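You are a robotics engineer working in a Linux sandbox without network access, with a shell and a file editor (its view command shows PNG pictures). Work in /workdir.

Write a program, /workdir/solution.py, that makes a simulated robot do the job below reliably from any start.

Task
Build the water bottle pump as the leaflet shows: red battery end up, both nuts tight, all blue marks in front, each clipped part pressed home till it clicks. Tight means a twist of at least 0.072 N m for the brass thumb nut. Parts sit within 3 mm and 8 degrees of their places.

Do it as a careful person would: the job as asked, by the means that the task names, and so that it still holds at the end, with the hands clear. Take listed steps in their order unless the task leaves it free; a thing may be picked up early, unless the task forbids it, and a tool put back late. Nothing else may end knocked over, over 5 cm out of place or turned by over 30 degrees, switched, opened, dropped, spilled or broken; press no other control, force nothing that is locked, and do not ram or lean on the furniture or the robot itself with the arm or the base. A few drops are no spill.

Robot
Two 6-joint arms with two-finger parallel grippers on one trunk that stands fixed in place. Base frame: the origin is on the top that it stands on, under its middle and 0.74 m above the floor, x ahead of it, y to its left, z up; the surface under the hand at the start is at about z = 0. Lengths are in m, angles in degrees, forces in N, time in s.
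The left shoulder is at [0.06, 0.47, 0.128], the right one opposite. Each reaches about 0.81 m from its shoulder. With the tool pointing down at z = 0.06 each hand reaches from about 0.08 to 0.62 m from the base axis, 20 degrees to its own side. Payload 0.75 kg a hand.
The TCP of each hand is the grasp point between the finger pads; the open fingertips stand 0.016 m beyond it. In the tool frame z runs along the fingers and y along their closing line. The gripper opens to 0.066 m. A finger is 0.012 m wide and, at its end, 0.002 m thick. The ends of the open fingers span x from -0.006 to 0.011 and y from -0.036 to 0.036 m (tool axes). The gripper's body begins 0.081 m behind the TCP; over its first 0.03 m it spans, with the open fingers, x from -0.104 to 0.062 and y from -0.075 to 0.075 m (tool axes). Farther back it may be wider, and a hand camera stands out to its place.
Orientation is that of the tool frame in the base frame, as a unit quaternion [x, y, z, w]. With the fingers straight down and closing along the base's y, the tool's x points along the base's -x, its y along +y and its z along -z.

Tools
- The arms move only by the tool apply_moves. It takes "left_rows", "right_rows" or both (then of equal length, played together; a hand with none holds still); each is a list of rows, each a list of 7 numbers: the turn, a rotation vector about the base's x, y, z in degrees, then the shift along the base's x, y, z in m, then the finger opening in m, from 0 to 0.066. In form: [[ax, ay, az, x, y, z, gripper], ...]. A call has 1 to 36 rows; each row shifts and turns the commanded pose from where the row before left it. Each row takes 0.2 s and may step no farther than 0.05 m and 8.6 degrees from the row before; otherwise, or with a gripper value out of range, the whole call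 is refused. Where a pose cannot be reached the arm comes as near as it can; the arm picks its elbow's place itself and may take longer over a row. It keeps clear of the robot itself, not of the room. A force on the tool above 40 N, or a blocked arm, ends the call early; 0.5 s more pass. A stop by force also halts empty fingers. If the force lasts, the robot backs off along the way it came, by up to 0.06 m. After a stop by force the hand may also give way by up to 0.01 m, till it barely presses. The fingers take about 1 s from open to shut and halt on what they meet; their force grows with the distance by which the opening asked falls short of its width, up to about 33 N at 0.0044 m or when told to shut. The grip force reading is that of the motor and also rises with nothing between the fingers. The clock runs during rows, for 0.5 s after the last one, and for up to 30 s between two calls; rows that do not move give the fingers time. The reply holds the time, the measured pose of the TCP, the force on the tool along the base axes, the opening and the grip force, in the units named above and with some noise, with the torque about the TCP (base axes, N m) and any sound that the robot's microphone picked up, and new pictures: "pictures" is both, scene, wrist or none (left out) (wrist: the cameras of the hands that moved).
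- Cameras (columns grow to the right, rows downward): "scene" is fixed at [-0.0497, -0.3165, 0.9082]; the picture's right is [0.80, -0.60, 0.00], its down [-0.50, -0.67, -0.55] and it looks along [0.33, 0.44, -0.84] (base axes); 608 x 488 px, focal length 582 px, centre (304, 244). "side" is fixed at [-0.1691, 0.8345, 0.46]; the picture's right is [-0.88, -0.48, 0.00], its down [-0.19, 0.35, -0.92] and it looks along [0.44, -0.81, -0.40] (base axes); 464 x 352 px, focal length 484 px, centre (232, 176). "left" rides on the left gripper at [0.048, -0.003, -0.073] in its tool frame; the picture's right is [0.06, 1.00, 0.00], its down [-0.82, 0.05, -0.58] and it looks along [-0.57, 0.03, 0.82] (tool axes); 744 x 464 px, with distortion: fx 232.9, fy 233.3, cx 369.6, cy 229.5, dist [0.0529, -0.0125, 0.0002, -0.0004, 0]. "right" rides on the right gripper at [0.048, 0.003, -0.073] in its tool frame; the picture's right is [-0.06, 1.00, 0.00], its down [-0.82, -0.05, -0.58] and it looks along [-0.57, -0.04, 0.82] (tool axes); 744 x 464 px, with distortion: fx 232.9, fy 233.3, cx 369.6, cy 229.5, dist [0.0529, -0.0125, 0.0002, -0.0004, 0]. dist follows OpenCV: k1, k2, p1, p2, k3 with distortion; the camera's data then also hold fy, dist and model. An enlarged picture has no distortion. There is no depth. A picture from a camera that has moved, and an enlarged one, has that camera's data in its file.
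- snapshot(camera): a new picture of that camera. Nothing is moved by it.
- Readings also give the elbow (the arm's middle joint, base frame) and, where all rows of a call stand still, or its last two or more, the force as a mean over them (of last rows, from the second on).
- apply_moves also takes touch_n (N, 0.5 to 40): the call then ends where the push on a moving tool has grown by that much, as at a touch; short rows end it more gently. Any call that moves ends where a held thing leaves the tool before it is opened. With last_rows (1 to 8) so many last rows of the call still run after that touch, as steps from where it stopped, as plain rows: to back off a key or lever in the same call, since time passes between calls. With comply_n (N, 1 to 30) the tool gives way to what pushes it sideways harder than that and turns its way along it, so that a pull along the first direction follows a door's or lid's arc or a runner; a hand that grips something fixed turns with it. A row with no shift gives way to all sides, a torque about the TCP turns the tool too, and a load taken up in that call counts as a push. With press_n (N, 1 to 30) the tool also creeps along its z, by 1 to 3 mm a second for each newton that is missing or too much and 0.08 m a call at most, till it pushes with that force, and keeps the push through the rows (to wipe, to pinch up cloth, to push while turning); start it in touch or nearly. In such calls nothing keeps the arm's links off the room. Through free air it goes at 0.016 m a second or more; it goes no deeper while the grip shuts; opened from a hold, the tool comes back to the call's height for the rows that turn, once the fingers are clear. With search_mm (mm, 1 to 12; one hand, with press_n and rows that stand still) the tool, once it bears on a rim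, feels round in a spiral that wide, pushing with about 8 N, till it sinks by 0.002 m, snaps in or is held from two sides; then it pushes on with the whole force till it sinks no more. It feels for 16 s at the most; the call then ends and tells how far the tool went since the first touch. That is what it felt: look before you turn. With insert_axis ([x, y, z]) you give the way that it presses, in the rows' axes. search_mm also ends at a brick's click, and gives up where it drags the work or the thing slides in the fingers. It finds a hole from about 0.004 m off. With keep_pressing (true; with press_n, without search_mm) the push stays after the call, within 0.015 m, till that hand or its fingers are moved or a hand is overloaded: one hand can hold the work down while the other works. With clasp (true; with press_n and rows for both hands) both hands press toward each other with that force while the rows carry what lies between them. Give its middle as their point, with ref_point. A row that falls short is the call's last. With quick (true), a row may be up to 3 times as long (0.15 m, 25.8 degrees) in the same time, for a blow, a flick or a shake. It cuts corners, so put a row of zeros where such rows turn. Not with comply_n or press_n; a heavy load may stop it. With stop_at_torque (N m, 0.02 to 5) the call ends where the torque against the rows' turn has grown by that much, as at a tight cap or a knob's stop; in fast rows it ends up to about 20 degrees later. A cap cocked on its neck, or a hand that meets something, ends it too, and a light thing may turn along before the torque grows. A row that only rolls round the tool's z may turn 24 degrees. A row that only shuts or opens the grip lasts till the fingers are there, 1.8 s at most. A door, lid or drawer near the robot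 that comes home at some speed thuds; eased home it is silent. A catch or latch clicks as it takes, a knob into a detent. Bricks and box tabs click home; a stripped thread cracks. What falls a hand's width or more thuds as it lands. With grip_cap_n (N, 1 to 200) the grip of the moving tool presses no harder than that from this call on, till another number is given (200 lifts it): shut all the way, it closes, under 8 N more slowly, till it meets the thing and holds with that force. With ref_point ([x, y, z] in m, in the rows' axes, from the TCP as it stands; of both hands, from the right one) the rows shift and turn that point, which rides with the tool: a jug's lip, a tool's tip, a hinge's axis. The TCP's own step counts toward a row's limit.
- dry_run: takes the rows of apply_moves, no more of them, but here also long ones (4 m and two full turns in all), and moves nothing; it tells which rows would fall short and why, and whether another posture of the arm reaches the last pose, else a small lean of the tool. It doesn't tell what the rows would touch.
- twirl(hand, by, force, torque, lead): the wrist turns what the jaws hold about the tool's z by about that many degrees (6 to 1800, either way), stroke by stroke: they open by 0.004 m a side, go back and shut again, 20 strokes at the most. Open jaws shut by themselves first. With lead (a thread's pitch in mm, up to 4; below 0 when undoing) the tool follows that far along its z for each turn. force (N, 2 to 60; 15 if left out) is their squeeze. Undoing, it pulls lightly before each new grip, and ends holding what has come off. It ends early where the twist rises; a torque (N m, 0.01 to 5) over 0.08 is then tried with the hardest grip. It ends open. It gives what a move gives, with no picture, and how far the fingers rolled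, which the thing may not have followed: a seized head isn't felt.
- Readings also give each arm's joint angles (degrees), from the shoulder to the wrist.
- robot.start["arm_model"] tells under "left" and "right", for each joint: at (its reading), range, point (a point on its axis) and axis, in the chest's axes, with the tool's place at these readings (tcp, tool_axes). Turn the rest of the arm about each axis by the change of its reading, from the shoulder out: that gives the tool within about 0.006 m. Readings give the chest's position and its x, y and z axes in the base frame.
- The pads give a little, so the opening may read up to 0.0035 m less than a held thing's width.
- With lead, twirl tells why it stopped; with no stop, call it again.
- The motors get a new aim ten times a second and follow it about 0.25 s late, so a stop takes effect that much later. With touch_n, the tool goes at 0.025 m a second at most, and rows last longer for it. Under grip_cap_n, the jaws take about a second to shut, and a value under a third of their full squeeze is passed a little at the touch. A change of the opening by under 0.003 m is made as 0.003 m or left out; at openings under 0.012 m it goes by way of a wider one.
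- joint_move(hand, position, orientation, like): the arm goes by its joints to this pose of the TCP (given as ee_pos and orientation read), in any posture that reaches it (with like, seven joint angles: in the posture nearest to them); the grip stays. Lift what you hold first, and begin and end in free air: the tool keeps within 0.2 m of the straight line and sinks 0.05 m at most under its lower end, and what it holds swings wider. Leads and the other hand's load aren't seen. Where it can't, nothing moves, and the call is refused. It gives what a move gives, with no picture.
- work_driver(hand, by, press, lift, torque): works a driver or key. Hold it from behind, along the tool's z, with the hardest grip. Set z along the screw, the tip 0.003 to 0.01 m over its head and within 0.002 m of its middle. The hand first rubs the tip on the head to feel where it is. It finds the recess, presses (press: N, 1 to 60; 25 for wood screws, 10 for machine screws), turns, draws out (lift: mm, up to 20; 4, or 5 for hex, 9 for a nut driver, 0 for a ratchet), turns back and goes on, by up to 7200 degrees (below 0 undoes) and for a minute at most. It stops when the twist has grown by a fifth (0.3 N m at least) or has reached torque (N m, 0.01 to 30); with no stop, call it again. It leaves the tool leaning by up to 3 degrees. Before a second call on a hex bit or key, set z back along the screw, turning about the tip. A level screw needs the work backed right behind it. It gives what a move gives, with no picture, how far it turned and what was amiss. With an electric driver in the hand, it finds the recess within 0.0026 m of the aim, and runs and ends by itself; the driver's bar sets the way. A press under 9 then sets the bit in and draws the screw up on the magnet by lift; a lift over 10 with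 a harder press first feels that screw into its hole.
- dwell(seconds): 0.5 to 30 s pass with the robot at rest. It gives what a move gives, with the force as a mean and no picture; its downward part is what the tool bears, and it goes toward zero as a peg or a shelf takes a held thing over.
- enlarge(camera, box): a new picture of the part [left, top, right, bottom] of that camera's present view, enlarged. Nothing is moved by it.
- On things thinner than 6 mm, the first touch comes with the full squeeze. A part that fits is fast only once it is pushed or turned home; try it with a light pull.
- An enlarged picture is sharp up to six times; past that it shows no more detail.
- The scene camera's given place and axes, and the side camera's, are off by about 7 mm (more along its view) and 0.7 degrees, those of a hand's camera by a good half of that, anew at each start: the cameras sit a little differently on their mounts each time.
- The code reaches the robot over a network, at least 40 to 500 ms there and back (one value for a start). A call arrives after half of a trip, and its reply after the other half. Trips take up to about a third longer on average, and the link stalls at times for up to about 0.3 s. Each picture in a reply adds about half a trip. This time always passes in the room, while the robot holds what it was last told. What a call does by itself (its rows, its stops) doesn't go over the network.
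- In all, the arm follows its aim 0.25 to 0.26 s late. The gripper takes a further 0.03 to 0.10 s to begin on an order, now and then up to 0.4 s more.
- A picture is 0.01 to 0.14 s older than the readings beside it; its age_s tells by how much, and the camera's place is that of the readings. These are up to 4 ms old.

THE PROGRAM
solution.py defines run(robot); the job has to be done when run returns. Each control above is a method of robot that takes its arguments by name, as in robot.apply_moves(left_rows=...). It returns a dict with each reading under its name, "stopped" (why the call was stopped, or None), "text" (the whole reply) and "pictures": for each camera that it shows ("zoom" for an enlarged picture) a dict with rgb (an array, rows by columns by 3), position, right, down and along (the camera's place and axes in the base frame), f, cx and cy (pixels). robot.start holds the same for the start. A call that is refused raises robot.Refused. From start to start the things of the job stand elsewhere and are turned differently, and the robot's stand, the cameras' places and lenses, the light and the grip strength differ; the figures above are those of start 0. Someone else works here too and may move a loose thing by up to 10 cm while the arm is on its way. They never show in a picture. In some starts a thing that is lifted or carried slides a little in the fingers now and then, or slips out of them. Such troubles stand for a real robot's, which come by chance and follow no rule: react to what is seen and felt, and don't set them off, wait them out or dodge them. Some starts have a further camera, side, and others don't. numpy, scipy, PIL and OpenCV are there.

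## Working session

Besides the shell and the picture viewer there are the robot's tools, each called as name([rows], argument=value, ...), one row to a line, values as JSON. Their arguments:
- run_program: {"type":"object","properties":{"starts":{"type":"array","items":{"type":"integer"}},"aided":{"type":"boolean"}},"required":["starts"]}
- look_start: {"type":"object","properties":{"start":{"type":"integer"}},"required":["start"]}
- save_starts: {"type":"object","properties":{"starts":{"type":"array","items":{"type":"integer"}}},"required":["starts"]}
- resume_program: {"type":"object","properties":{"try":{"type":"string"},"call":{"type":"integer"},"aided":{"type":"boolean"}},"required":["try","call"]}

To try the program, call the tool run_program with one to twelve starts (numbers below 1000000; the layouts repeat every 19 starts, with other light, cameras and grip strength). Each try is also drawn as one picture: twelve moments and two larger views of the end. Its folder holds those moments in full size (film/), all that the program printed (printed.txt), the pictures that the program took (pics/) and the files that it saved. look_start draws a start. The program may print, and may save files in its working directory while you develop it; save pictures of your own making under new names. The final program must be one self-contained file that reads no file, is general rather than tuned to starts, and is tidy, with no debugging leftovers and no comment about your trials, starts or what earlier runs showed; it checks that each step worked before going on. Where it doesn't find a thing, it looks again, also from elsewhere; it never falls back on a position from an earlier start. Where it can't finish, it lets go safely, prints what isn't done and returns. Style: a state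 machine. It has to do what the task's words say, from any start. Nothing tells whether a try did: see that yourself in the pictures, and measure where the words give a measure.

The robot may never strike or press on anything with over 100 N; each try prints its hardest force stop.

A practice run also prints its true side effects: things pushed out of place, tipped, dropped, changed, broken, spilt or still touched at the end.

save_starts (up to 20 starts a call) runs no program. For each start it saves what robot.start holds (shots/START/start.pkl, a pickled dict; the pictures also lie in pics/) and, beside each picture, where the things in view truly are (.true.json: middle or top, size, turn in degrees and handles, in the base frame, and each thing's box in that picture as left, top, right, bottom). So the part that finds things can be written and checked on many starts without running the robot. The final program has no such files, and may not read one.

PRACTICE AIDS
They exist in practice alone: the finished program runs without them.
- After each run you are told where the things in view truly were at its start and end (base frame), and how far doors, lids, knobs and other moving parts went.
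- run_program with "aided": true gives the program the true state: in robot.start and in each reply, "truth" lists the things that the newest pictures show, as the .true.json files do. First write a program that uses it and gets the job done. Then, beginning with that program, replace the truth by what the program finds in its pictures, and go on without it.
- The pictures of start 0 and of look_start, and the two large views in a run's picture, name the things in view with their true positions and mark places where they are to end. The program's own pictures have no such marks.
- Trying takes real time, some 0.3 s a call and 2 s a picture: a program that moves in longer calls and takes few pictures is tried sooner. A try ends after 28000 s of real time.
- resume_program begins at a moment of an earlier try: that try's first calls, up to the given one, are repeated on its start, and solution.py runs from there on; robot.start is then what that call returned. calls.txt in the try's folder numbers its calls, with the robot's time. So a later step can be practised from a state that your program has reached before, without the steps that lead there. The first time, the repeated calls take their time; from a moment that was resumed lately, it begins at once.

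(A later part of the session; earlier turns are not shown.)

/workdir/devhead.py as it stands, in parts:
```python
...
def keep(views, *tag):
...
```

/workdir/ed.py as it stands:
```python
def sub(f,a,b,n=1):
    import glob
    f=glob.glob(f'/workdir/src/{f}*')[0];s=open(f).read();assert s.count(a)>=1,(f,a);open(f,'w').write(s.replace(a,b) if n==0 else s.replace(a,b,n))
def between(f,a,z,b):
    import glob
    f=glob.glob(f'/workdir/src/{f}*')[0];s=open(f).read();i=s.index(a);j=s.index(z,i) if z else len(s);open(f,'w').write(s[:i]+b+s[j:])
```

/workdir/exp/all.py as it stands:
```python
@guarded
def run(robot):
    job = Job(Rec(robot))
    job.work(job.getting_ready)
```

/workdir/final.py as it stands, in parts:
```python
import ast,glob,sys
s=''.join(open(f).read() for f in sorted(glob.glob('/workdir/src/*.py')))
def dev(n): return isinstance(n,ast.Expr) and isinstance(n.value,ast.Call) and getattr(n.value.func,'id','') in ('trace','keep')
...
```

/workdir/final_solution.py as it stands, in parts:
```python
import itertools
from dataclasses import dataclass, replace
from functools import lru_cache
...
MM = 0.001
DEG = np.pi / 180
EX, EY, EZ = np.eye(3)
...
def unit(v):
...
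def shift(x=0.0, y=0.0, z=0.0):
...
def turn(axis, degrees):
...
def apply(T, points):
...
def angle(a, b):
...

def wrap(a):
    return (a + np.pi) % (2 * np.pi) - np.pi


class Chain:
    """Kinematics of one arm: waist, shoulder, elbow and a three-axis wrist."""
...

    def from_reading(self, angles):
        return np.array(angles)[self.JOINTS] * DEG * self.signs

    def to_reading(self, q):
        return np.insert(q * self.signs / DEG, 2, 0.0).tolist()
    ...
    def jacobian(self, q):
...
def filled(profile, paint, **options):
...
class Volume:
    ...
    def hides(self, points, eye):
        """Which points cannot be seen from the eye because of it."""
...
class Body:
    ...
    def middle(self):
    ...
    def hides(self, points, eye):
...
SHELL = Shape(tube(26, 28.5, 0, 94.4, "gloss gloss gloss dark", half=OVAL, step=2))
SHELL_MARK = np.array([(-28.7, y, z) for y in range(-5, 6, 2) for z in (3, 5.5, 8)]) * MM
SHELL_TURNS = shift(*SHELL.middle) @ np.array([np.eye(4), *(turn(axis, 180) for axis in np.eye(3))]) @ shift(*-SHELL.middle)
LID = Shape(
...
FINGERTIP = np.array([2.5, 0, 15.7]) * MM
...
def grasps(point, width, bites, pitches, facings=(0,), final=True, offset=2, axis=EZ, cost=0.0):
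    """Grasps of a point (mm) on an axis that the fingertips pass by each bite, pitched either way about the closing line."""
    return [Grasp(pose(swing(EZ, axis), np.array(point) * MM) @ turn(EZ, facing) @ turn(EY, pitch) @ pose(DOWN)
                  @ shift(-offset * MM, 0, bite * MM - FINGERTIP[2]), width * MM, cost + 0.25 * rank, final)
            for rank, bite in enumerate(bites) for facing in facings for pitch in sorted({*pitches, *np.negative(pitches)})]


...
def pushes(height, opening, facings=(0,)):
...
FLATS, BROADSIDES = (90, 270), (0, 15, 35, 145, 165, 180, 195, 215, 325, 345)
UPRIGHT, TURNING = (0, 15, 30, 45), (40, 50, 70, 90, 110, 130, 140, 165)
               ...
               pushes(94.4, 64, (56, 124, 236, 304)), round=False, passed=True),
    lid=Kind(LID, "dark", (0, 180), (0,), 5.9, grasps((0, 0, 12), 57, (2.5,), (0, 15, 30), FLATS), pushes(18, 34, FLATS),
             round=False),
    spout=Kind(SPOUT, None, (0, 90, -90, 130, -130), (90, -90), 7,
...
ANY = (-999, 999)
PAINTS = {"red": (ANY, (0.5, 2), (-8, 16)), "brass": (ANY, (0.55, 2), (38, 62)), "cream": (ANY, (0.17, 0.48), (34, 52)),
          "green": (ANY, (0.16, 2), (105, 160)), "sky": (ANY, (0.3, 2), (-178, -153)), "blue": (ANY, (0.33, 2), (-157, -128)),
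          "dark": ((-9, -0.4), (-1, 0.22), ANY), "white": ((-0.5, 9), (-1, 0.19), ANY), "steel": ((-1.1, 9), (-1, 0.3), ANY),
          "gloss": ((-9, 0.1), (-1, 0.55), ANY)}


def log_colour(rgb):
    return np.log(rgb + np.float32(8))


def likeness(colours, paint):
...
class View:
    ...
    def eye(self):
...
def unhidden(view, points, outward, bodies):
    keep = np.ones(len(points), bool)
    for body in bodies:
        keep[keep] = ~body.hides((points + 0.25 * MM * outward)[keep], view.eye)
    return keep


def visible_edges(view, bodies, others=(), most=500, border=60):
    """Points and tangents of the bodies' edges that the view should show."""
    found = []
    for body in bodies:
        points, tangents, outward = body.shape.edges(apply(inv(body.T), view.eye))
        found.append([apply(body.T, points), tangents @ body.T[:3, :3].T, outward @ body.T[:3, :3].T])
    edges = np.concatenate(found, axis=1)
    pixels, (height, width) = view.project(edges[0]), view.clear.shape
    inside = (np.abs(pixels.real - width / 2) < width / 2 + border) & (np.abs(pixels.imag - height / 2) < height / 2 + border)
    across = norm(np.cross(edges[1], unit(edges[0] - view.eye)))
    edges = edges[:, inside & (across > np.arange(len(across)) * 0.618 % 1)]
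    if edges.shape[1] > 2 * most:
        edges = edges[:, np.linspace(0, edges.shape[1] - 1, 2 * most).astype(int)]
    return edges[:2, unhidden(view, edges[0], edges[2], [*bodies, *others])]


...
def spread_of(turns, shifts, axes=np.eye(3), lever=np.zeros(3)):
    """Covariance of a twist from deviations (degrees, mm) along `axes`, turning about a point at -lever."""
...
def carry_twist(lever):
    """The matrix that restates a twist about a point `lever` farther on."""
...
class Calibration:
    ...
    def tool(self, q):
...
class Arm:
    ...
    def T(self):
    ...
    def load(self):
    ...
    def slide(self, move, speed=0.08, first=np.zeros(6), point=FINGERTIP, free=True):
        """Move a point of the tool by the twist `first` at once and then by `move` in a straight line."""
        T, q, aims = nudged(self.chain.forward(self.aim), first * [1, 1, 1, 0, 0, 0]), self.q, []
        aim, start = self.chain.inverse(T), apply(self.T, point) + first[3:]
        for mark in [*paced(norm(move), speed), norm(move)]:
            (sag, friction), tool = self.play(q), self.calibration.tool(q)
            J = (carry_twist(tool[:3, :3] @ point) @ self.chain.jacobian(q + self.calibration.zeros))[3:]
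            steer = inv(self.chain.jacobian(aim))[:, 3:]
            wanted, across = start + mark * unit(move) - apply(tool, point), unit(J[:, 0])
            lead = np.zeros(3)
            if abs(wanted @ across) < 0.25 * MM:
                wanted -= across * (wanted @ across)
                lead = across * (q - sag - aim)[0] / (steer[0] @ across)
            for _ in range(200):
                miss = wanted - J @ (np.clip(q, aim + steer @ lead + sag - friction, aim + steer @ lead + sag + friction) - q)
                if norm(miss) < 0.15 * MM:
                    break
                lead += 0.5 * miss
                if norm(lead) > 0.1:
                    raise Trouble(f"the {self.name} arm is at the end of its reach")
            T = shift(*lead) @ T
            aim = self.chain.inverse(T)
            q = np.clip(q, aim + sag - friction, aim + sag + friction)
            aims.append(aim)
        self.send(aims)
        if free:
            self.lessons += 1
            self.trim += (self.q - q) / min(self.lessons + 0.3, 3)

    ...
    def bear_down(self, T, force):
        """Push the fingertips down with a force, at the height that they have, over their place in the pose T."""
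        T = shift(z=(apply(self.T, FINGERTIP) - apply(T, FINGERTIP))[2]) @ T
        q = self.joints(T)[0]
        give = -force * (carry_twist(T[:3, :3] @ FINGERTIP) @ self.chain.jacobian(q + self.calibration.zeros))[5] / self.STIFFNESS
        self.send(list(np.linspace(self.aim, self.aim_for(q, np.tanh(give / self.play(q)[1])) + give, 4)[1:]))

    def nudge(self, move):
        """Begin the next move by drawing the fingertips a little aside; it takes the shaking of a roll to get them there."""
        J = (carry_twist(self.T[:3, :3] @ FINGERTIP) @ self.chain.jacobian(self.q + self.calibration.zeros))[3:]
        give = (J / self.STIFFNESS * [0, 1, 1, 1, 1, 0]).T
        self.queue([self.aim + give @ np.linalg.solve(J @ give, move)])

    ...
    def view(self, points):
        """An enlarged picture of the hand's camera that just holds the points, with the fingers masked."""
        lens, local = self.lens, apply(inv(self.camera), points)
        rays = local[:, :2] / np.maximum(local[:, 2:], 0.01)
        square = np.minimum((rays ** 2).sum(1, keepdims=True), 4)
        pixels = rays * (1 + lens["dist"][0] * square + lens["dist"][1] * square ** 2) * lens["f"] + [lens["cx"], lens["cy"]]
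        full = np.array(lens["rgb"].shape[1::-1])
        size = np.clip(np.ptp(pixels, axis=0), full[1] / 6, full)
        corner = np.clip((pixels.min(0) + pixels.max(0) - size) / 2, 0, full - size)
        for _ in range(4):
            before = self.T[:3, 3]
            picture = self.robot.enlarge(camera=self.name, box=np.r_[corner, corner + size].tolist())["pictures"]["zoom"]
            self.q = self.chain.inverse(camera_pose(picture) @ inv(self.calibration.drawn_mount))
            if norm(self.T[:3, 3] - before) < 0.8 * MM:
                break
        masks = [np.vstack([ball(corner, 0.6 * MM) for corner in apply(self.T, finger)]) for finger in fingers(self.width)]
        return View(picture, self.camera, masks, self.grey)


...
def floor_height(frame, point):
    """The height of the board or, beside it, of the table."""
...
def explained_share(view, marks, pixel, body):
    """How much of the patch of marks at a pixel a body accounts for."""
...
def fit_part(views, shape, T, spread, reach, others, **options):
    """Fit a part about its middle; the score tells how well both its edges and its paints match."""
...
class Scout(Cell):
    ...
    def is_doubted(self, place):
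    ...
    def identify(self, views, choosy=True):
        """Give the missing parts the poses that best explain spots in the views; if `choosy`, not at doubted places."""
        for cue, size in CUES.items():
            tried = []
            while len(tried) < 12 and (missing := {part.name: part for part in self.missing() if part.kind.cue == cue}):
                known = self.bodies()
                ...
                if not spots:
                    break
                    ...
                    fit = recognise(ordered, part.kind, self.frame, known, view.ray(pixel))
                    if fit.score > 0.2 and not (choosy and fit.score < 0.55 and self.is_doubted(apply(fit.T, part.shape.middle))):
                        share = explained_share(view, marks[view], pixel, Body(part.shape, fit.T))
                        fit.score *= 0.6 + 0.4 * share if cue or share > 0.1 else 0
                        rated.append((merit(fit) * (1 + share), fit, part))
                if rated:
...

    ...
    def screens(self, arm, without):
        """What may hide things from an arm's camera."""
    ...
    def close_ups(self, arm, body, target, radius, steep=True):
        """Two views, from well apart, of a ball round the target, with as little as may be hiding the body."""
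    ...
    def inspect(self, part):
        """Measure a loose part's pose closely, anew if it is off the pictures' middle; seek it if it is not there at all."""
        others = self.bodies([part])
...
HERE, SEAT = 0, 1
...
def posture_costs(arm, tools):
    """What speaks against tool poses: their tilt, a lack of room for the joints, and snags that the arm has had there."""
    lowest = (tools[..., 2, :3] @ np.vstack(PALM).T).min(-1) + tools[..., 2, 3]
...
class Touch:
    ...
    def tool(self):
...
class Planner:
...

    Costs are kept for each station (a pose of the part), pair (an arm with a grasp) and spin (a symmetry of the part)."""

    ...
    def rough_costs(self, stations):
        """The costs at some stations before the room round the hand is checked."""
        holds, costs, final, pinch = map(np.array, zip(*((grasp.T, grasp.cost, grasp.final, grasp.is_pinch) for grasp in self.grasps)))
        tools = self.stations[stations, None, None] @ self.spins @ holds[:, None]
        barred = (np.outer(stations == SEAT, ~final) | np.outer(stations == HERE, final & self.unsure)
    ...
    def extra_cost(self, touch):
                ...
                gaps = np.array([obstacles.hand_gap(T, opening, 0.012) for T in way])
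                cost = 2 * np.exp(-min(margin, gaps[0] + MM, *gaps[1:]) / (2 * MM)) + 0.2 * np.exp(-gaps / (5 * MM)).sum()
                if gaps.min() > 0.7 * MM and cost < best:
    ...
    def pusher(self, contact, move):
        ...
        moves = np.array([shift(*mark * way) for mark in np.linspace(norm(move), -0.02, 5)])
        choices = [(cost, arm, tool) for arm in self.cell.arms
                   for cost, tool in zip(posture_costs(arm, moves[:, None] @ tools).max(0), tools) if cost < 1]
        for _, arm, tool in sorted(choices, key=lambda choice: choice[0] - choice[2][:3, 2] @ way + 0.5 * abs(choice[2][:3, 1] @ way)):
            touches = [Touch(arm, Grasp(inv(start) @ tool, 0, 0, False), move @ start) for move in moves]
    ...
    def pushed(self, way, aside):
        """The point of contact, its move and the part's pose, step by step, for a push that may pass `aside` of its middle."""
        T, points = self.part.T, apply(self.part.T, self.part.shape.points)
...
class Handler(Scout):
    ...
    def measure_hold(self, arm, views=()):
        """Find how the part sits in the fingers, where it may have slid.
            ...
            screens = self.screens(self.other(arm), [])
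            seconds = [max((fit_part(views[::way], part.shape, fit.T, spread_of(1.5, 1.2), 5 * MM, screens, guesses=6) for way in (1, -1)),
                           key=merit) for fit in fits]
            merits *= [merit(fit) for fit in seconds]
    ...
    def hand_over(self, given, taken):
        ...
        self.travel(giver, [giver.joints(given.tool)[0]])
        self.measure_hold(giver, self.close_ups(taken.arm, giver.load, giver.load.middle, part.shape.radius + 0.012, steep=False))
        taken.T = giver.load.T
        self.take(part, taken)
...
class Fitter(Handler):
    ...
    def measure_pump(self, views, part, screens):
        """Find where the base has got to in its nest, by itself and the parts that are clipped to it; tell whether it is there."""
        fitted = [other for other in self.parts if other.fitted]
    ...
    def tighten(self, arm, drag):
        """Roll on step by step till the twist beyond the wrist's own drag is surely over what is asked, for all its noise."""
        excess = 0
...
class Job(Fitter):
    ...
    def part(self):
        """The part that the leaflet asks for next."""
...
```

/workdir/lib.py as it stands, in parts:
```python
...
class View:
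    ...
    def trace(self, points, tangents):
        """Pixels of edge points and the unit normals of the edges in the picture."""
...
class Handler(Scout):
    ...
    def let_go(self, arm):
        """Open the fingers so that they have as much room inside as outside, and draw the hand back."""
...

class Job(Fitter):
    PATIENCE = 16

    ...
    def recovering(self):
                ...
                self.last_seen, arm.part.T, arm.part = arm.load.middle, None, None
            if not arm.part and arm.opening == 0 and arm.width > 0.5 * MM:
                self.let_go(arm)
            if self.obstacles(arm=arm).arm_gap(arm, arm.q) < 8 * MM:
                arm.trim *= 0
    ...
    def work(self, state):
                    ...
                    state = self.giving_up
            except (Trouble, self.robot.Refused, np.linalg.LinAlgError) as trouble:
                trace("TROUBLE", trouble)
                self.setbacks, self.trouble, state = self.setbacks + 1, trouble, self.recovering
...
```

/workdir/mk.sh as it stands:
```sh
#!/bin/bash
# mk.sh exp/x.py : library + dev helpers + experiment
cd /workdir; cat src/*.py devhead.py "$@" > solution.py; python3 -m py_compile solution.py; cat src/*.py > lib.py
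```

```bash
cd /workdir && cat src/*.py > /tmp/before.py && python3 - <<'EOF'
from ed import *
import glob
def brk(f,a,n):
    """break the line at '|' in a, continuing at column n"""
    l,r=a.split('|');sub(f,l+' '+r,l+'\n'+' '*n+r)
brk('b_','in enumerate(hull.neighbors[i])|if i < j',17)
sub('c_p','SHELL_TURNS = shift(*SHELL.middle) @ np.array([np.eye(4), *(turn(axis, 180) for axis in np.eye(3))]) @ shift(*-SHELL.middle)',
 'SHELL_TURNS = (shift(*SHELL.middle) @ np.array([np.eye(4), *(turn(axis, 180) for axis in np.eye(3))])\n               @ shift(*-SHELL.middle))')
brk('c_p','(3.82, 7)], "steel"),|filled(',14)
brk('c_t','(0, 90), 6.1,|grasps(',15)
brk('c_t','(4,), (0,), offset=0)|+ grasps((0, 0, 6.5)',13)
brk('c_t','57, (7,), UPRIGHT, FLATS)|+ grasps',15)
brk('c_t','(-46, 7.9, 5.3),|(38,',25)
brk('c_t','(0, 180), (0,), 5.9,|grasps(',13)
sub('c_t','pushes(18, 34, FLATS),\n             round=False)','pushes(18, 34, FLATS), round=False)')
brk('c_t','(0, 15, 30), (90,))|+ grasps',15)
between('d_','PAINTS = {','\n\n\ndef log_colour','''PAINTS = {"red": (ANY, (0.5, 2), (-8, 16)),
          "brass": (ANY, (0.55, 2), (38, 62)),
          "cream": (ANY, (0.17, 0.48), (34, 52)),
          "green": (ANY, (0.16, 2), (105, 160)),
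          "sky": (ANY, (0.3, 2), (-178, -153)),
          "blue": (ANY, (0.33, 2), (-157, -128)),
          "dark": ((-9, -0.4), (-1, 0.22), ANY),
          "white": ((-0.5, 9), (-1, 0.19), ANY),
          "steel": ((-1.1, 9), (-1, 0.3), ANY),
          "gloss": ((-9, 0.1), (-1, 0.55), ANY)}''')
brk('d_','np.angle(chroma, True)),|PAINTS[paint]',40)
sub('d_','inside = (np.abs(pixels.real - width / 2) < width / 2 + border) & (np.abs(pixels.imag - height / 2) < height / 2 + border)',
 'inside = ((np.abs(pixels.real - width / 2) < width / 2 + border)\n              & (np.abs(pixels.imag - height / 2) < height / 2 + border))')
brk('e_','enlarge(camera=self.name,|box=',41)
brk('e_','for corner in apply(self.T, finger)])|for finger',17)
brk('g_','near = [body for body in known[1:]|if any',16)
brk('g_','for other in self.screens(arm, [body])|if norm',19)
brk('g_','unit(middle - views[::way][0].eye))|for way',22)
brk('h_','holder.load.T if holder else part.T, seat,|*self.rests',20)
brk('h_','np.minimum(gaps, shape.radius + 0.04)|+ 0.3',36)
brk('h_','way = np.array([shift(z=2 * MM) @ tool,|*(T',24)
sub('h_','cost = 2 * np.exp(-min(margin, gaps[0] + MM, *gaps[1:]) / (2 * MM)) + 0.2 * np.exp(-gaps / (5 * MM)).sum()',
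 'cost = (2 * np.exp(-min(margin, gaps[0] + MM, *gaps[1:]) / (2 * MM))\n                        + 0.2 * np.exp(-gaps / (5 * MM)).sum())')
brk('h_','self.stations[station] @ self.spins[spin],|station == SEAT',22)
sub('h_','holds, costs, final, pinch = map(np.array, zip(','holds, costs, final, pinch = map(\n            np.array, zip(')
brk('h_','floor_height(self.cell.frame, point)|for point in (self.part.middle',31)
brk('i_','fits = [fit_part([own], part.shape, arm.load.T,|spread_of',25)
sub('i_','''5 * MM, screens, guesses=6) for way in (1, -1)),
                           key=merit)''','''5 * MM, screens, guesses=6)
                            for way in (1, -1)), key=merit)''')
brk('i_','touch.grasp.T, unit(move),|np.linspace',21)
brk('j_','start @ turn(EZ, yaw), spread_of(3, [1.5, 1.5, 3]),|5 * MM',30)
brk('k_','Not fitted:",|", ".join',18)
# docstrings
sub('c_t','"""Grasps of a point (mm) on an axis that the fingertips pass by each bite, pitched either way about the closing line."""','"""Grasps of a point (mm) that the fingertips pass by each bite, pitched either way from an axis."""')
sub('e_','"""Begin the next move by drawing the fingertips a little aside; it takes the shaking of a roll to get them there."""','"""Begin the next move by drawing the fingertips a little aside; it takes a roll to shake them there."""')
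sub('g_','''"""Measure a loose part's pose closely, anew if it is off the pictures' middle; seek it if it is not there at all."""''','''"""Measure a loose part's pose closely, anew if it is off the pictures' middle; seek it if it is gone."""''')
sub('h_','"""What speaks against tool poses: their tilt, a lack of room for the joints, and snags that the arm has had there."""','"""What speaks against tool poses: their tilt, little room for the joints, and snags that the arm had there."""')
sub('h_','Costs are kept for each station (a pose of the part), pair (an arm with a grasp) and spin (a symmetry of the part)."""','Costs are kept for each station (a pose of the part), pair (an arm with a grasp) and spin (a symmetry)."""')
sub('h_','''"""The point of contact, its move and the part's pose, step by step, for a push that may pass `aside` of its middle."""''','''"""The point of contact, its move and the part's pose, step by step, for a push `aside` of its middle."""''')
sub('j_','"""Find where the base has got to in its nest, by itself and the parts that are clipped to it; tell whether it is there."""','"""Find where the base, with what is clipped to it, has got to in its nest; tell whether it is there."""')
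sub('j_','''"""Roll on step by step till the twist beyond the wrist's own drag is surely over what is asked, for all its noise."""''','''"""Roll on step by step till the noisy twist, less the wrist's own drag, is surely over what is asked."""''')
import ast
def dump(s):
    t=ast.parse(s)
    for n in ast.walk(t):
        if isinstance(n,(ast.FunctionDef,ast.ClassDef)) and ast.get_docstring(n): n.body=n.body[1:]
    return ast.dump(t)
print(dump(open('/tmp/before.py').read())==dump(''.join(open(f).read() for f in sorted(glob.glob('src/*.py')))))
# small rewrites
sub('e_','''                miss = wanted - J @ (np.clip(q, aim + steer @ lead + sag - friction, aim + steer @ lead + sag + friction) - q)
''','''                rest = aim + steer @ lead + sag
                miss = wanted - J @ (np.clip(q, rest - friction, rest + friction) - q)
''')
sub('e_','''        give = -force * (carry_twist(T[:3, :3] @ FINGERTIP) @ self.chain.jacobian(q + self.calibration.zeros))[5] / self.STIFFNESS
''','''        J = carry_twist(T[:3, :3] @ FINGERTIP) @ self.chain.jacobian(q + self.calibration.zeros)
        give = -force * J[5] / self.STIFFNESS
''')
sub('e_','''        pixels = rays * (1 + lens["dist"][0] * square + lens["dist"][1] * square ** 2) * lens["f"] + [lens["cx"], lens["cy"]]
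''','''        bulge = 1 + lens["dist"][0] * square + lens["dist"][1] * square ** 2
        pixels = rays * bulge * lens["f"] + [lens["cx"], lens["cy"]]
''')
sub('g_','''                    if fit.score > 0.2 and not (choosy and fit.score < 0.55 and self.is_doubted(apply(fit.T, part.shape.middle))):
                        share = explained_share(view, marks[view], pixel, Body(part.shape, fit.T))
''','''                    body = Body(part.shape, fit.T)
                    if fit.score > 0.2 and not (choosy and fit.score < 0.55 and self.is_doubted(body.middle)):
                        share = explained_share(view, marks[view], pixel, body)
''')
sub('h_','''        choices = [(cost, arm, tool) for arm in self.cell.arms
''','''        choices = [(cost - tool[:3, 2] @ way + 0.5 * abs(tool[:3, 1] @ way), arm, tool) for arm in self.cell.arms
''')
sub('h_','key=lambda choice: choice[0] - choice[2][:3, 2] @ way + 0.5 * abs(choice[2][:3, 1] @ way)):','key=lambda choice: choice[0]):')
sub('i_','''        self.measure_hold(giver, self.close_ups(taken.arm, giver.load, giver.load.middle, part.shape.radius + 0.012, steep=False))
''','''        views = self.close_ups(taken.arm, giver.load, giver.load.middle, part.shape.radius + 0.012, steep=False)
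        self.measure_hold(giver, views)
''')
sub('a_','''def wrap(a):
    return (a + np.pi) % (2 * np.pi) - np.pi


''','')
sub('a_','''    def from_reading(self, angles):
        return np.array(angles)[self.JOINTS] * DEG * self.signs

''','')
sub('d_','''    keep = np.ones(len(points), bool)
    for body in bodies:
        keep[keep] = ~body.hides((points + 0.25 * MM * outward)[keep], view.eye)
    return keep''','''    seen = np.ones(len(points), bool)
    for body in bodies:
        seen[seen] = ~body.hides((points + 0.25 * MM * outward)[seen], view.eye)
    return seen''')
sub('d_','field_','field',0)
sub('a_','import itertools\n','''"""Builds the water bottle pump in the leaflet's order.

The arms first calibrate themselves on the pump's base and find the parts with their hand cameras.  Then the state
machine `Job` takes each part through the same states:

    locating -> taking -> carrying -> releasing -> checking -> (screwing | clipping | squaring) -> going_on

A part that lies badly is pushed, put down or passed to the other hand on the way.  A step that does not work out
raises `Trouble`, which leads to `recovering` and, after too many setbacks, to `giving_up`.
"""

import itertools
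''')
EOF
python3 final.py; ./mk.sh exp/all.py; awk 'length>120' final_solution.py; sed -n 60,105p src/c_tkinds.py
```

```text
True
unused: ['_', 'run']
undefined: []
local unused distance {'far'}
local unused cost {'R'}
2359 lines; 1 over 120; longest 124
            for rank, bite in enumerate(bites) for facing in facings for pitch in sorted({*pitches, *np.negative(pitches)})]
    """Grasps for turning a round part over or getting it out of a corner: at each height, or else by its ends."""
    choices = [grasp for rank, height in enumerate(heights)
               for grasp in grasps((0, 0, height), width, bites, TURNING, final=False, cost=0.3 * (rank > 0))]
    if ends:
        choices += grasps((0, 0, np.mean(ends)), np.ptp(ends), (2, -2), (0,), (0, 180), final=False, axis=EY, cost=0.3)
    return choices


FLATS, BROADSIDES = (90, 270), (0, 15, 35, 145, 165, 180, 195, 215, 325, 345)
UPRIGHT, TURNING = (0, 15, 30, 45), (40, 50, 70, 90, 110, 130, 140, 165)
KINDS = dict(
    valve=Kind(VALVE, "red", (0, 25, 90, 180), (0, 90), 6.1,
               grasps((0, 0, 9.5), 15, (3,), UPRIGHT) + asides((6,), 15, (3,))),
    battery=Kind(BATTERY, "red", (0, 90, 180), (0, 90), 14,
                 grasps((0, 0, 54), 17.8, (7, 3.5), UPRIGHT) + asides((32, 16, 48), 17.8, (4,))),
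    head=Kind(HEAD, "cream", (0, 25, 90, 155, 180), (0, 90), 8.5,
              grasps((0, 0, 13), 26, (7, 4), UPRIGHT) + asides((11,), 26, (7, 3), (0, 22.1)), pushes(22.1, 16)),
    motor=Kind(MOTOR, None, (0, 90, 180), (90,), 5.4,
               grasps((0, 0, 26), 24, (7, 4), UPRIGHT) + asides((22, 13, 31), 24, (6, 3), (0, 38.8)), pushes(38.8, 13)),
    spacer=Kind(SPACER, None, (0, 90), (0, 90), 77,
                grasps((0, 0, 57), 11.9, (7, 3), (0, 15, 30)) + asides((45, 22), 11.9, (3.5, 2))),
    circuit=Kind(CIRCUIT, "green", (0,), (0,), 10,
                 grasps((0, 0, 0.8), 40.1, (7, 0.5), (0, 15), FLATS)
                 + grasps((0, 0, 6), 13.8, (3,), (0, 20), (0, 180), final=False), round=False),
    nut=Kind(NUT, "brass", (0, 90), (0, 90), 8.5,
             grasps((0, 0, 6), 14.5, (4,), (0,), offset=0)
             + grasps((0, 0, 6.5), 14.5, (3, 1.5), (0, 20, 40, 50), final=False)
             + asides((5,), 14.5, (3, 1.5))),
    shell=Kind(SHELL, "dark", (0, -90), (0, 180), 85,
               grasps((0, 0, 82), 57, (7,), UPRIGHT, FLATS)
               + grasps((0, 0, 14), 57, (7,), (135, 150), FLATS, final=False)
               + pinches((-40, 7.5, 7.4), (30, -7, 6.7), (-46, 7.9, 5.3),
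                         (38, -7.6, 4), (-54, 9.5, 3), (46, -9.8, 2.4)),
               pushes(94.4, 64, (56, 124, 236, 304)), round=False, passed=True),
    lid=Kind(LID, "dark", (0, 180), (0,), 5.9,
             grasps((0, 0, 12), 57, (2.5,), (0, 15, 30), FLATS), pushes(18, 34, FLATS), round=False),
    spout=Kind(SPOUT, None, (0, 90, -90, 130, -130), (90, -90), 7,
               grasps((0, 0, 31), 6.9, (4,), (0, 15, 30), (90,))
               + grasps((0, 0, 31), 6.9, (4,), (0, 15, 30), (270,), cost=0.3)
               + grasps((0, 0, 32), 6.9, (4,), (45,), FLATS)
               + grasps((0, 0, 13), 14.7, (4.5, 3), (90, 105, 120), BROADSIDES, final=False)
               + grasps((0, 38, 46.3), 6.9, (3.5, 1.8), (45, 65, 85, 125), BROADSIDES, final=False, axis=SPOUT_ARM),
               grasps((0, 0, 30), 6.9, (4,), (0,), FLATS, offset=0), round=False, passed=True),
    ring=Kind(RING, "sky", (0, 25, 90), (0,), 8.3, grasps((0, 0, 5), 32, (3, 1.8), UPRIGHT)),
    key=Kind(KEY, None, (0, 30, 90, 180), (0, 90), 5.5,
             grasps((0, 0, 10), 23.5, (2.5, 1.5), UPRIGHT) + asides((10,), 23.5, (3,)), pushes(14, 13)))
```

```bash
cd /workdir && python3 - <<'EOF'
from ed import *
sub('c_t','''for facing in facings for pitch in sorted(''','''for facing in facings
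            for pitch in sorted(''')
sub('k_','''            if not arm.part and arm.opening == 0 and arm.width > 0.5 * MM:
                self.let_go(arm)
''','''            was_letting_go = arm.part and arm.opening > 0
            caught_something = not arm.part and arm.opening == 0 and arm.width > 0.5 * MM
            if was_letting_go or caught_something:
                self.let_go(arm)
''')
sub('k_','(Trouble, self.robot.Refused, np.linalg.LinAlgError)','(Trouble, self.robot.Refused, *FAILED_FITS)')
sub('k_','''class Job(Fitter):
''','''# What the numerics raise where a picture shows nothing that can be fitted.
FAILED_FITS = (ValueError, IndexError, np.linalg.LinAlgError, cv2.error)


class Job(Fitter):
''')
sub('k_','trace("TROUBLE", trouble)','trace("TROUBLE", trouble if isinstance(trouble, Trouble) else __import__("traceback").format_exc())')
EOF
python3 final.py; ./mk.sh exp/all.py; cp -r src src_ctx12b; rm -rf runs/03[2-7]_*/pics runs/040_*/pics
```

```text
unused: ['_', 'run']
undefined: []
local unused distance {'far'}
local unused cost {'R'}
2366 lines; 0 over 120; longest 120
```

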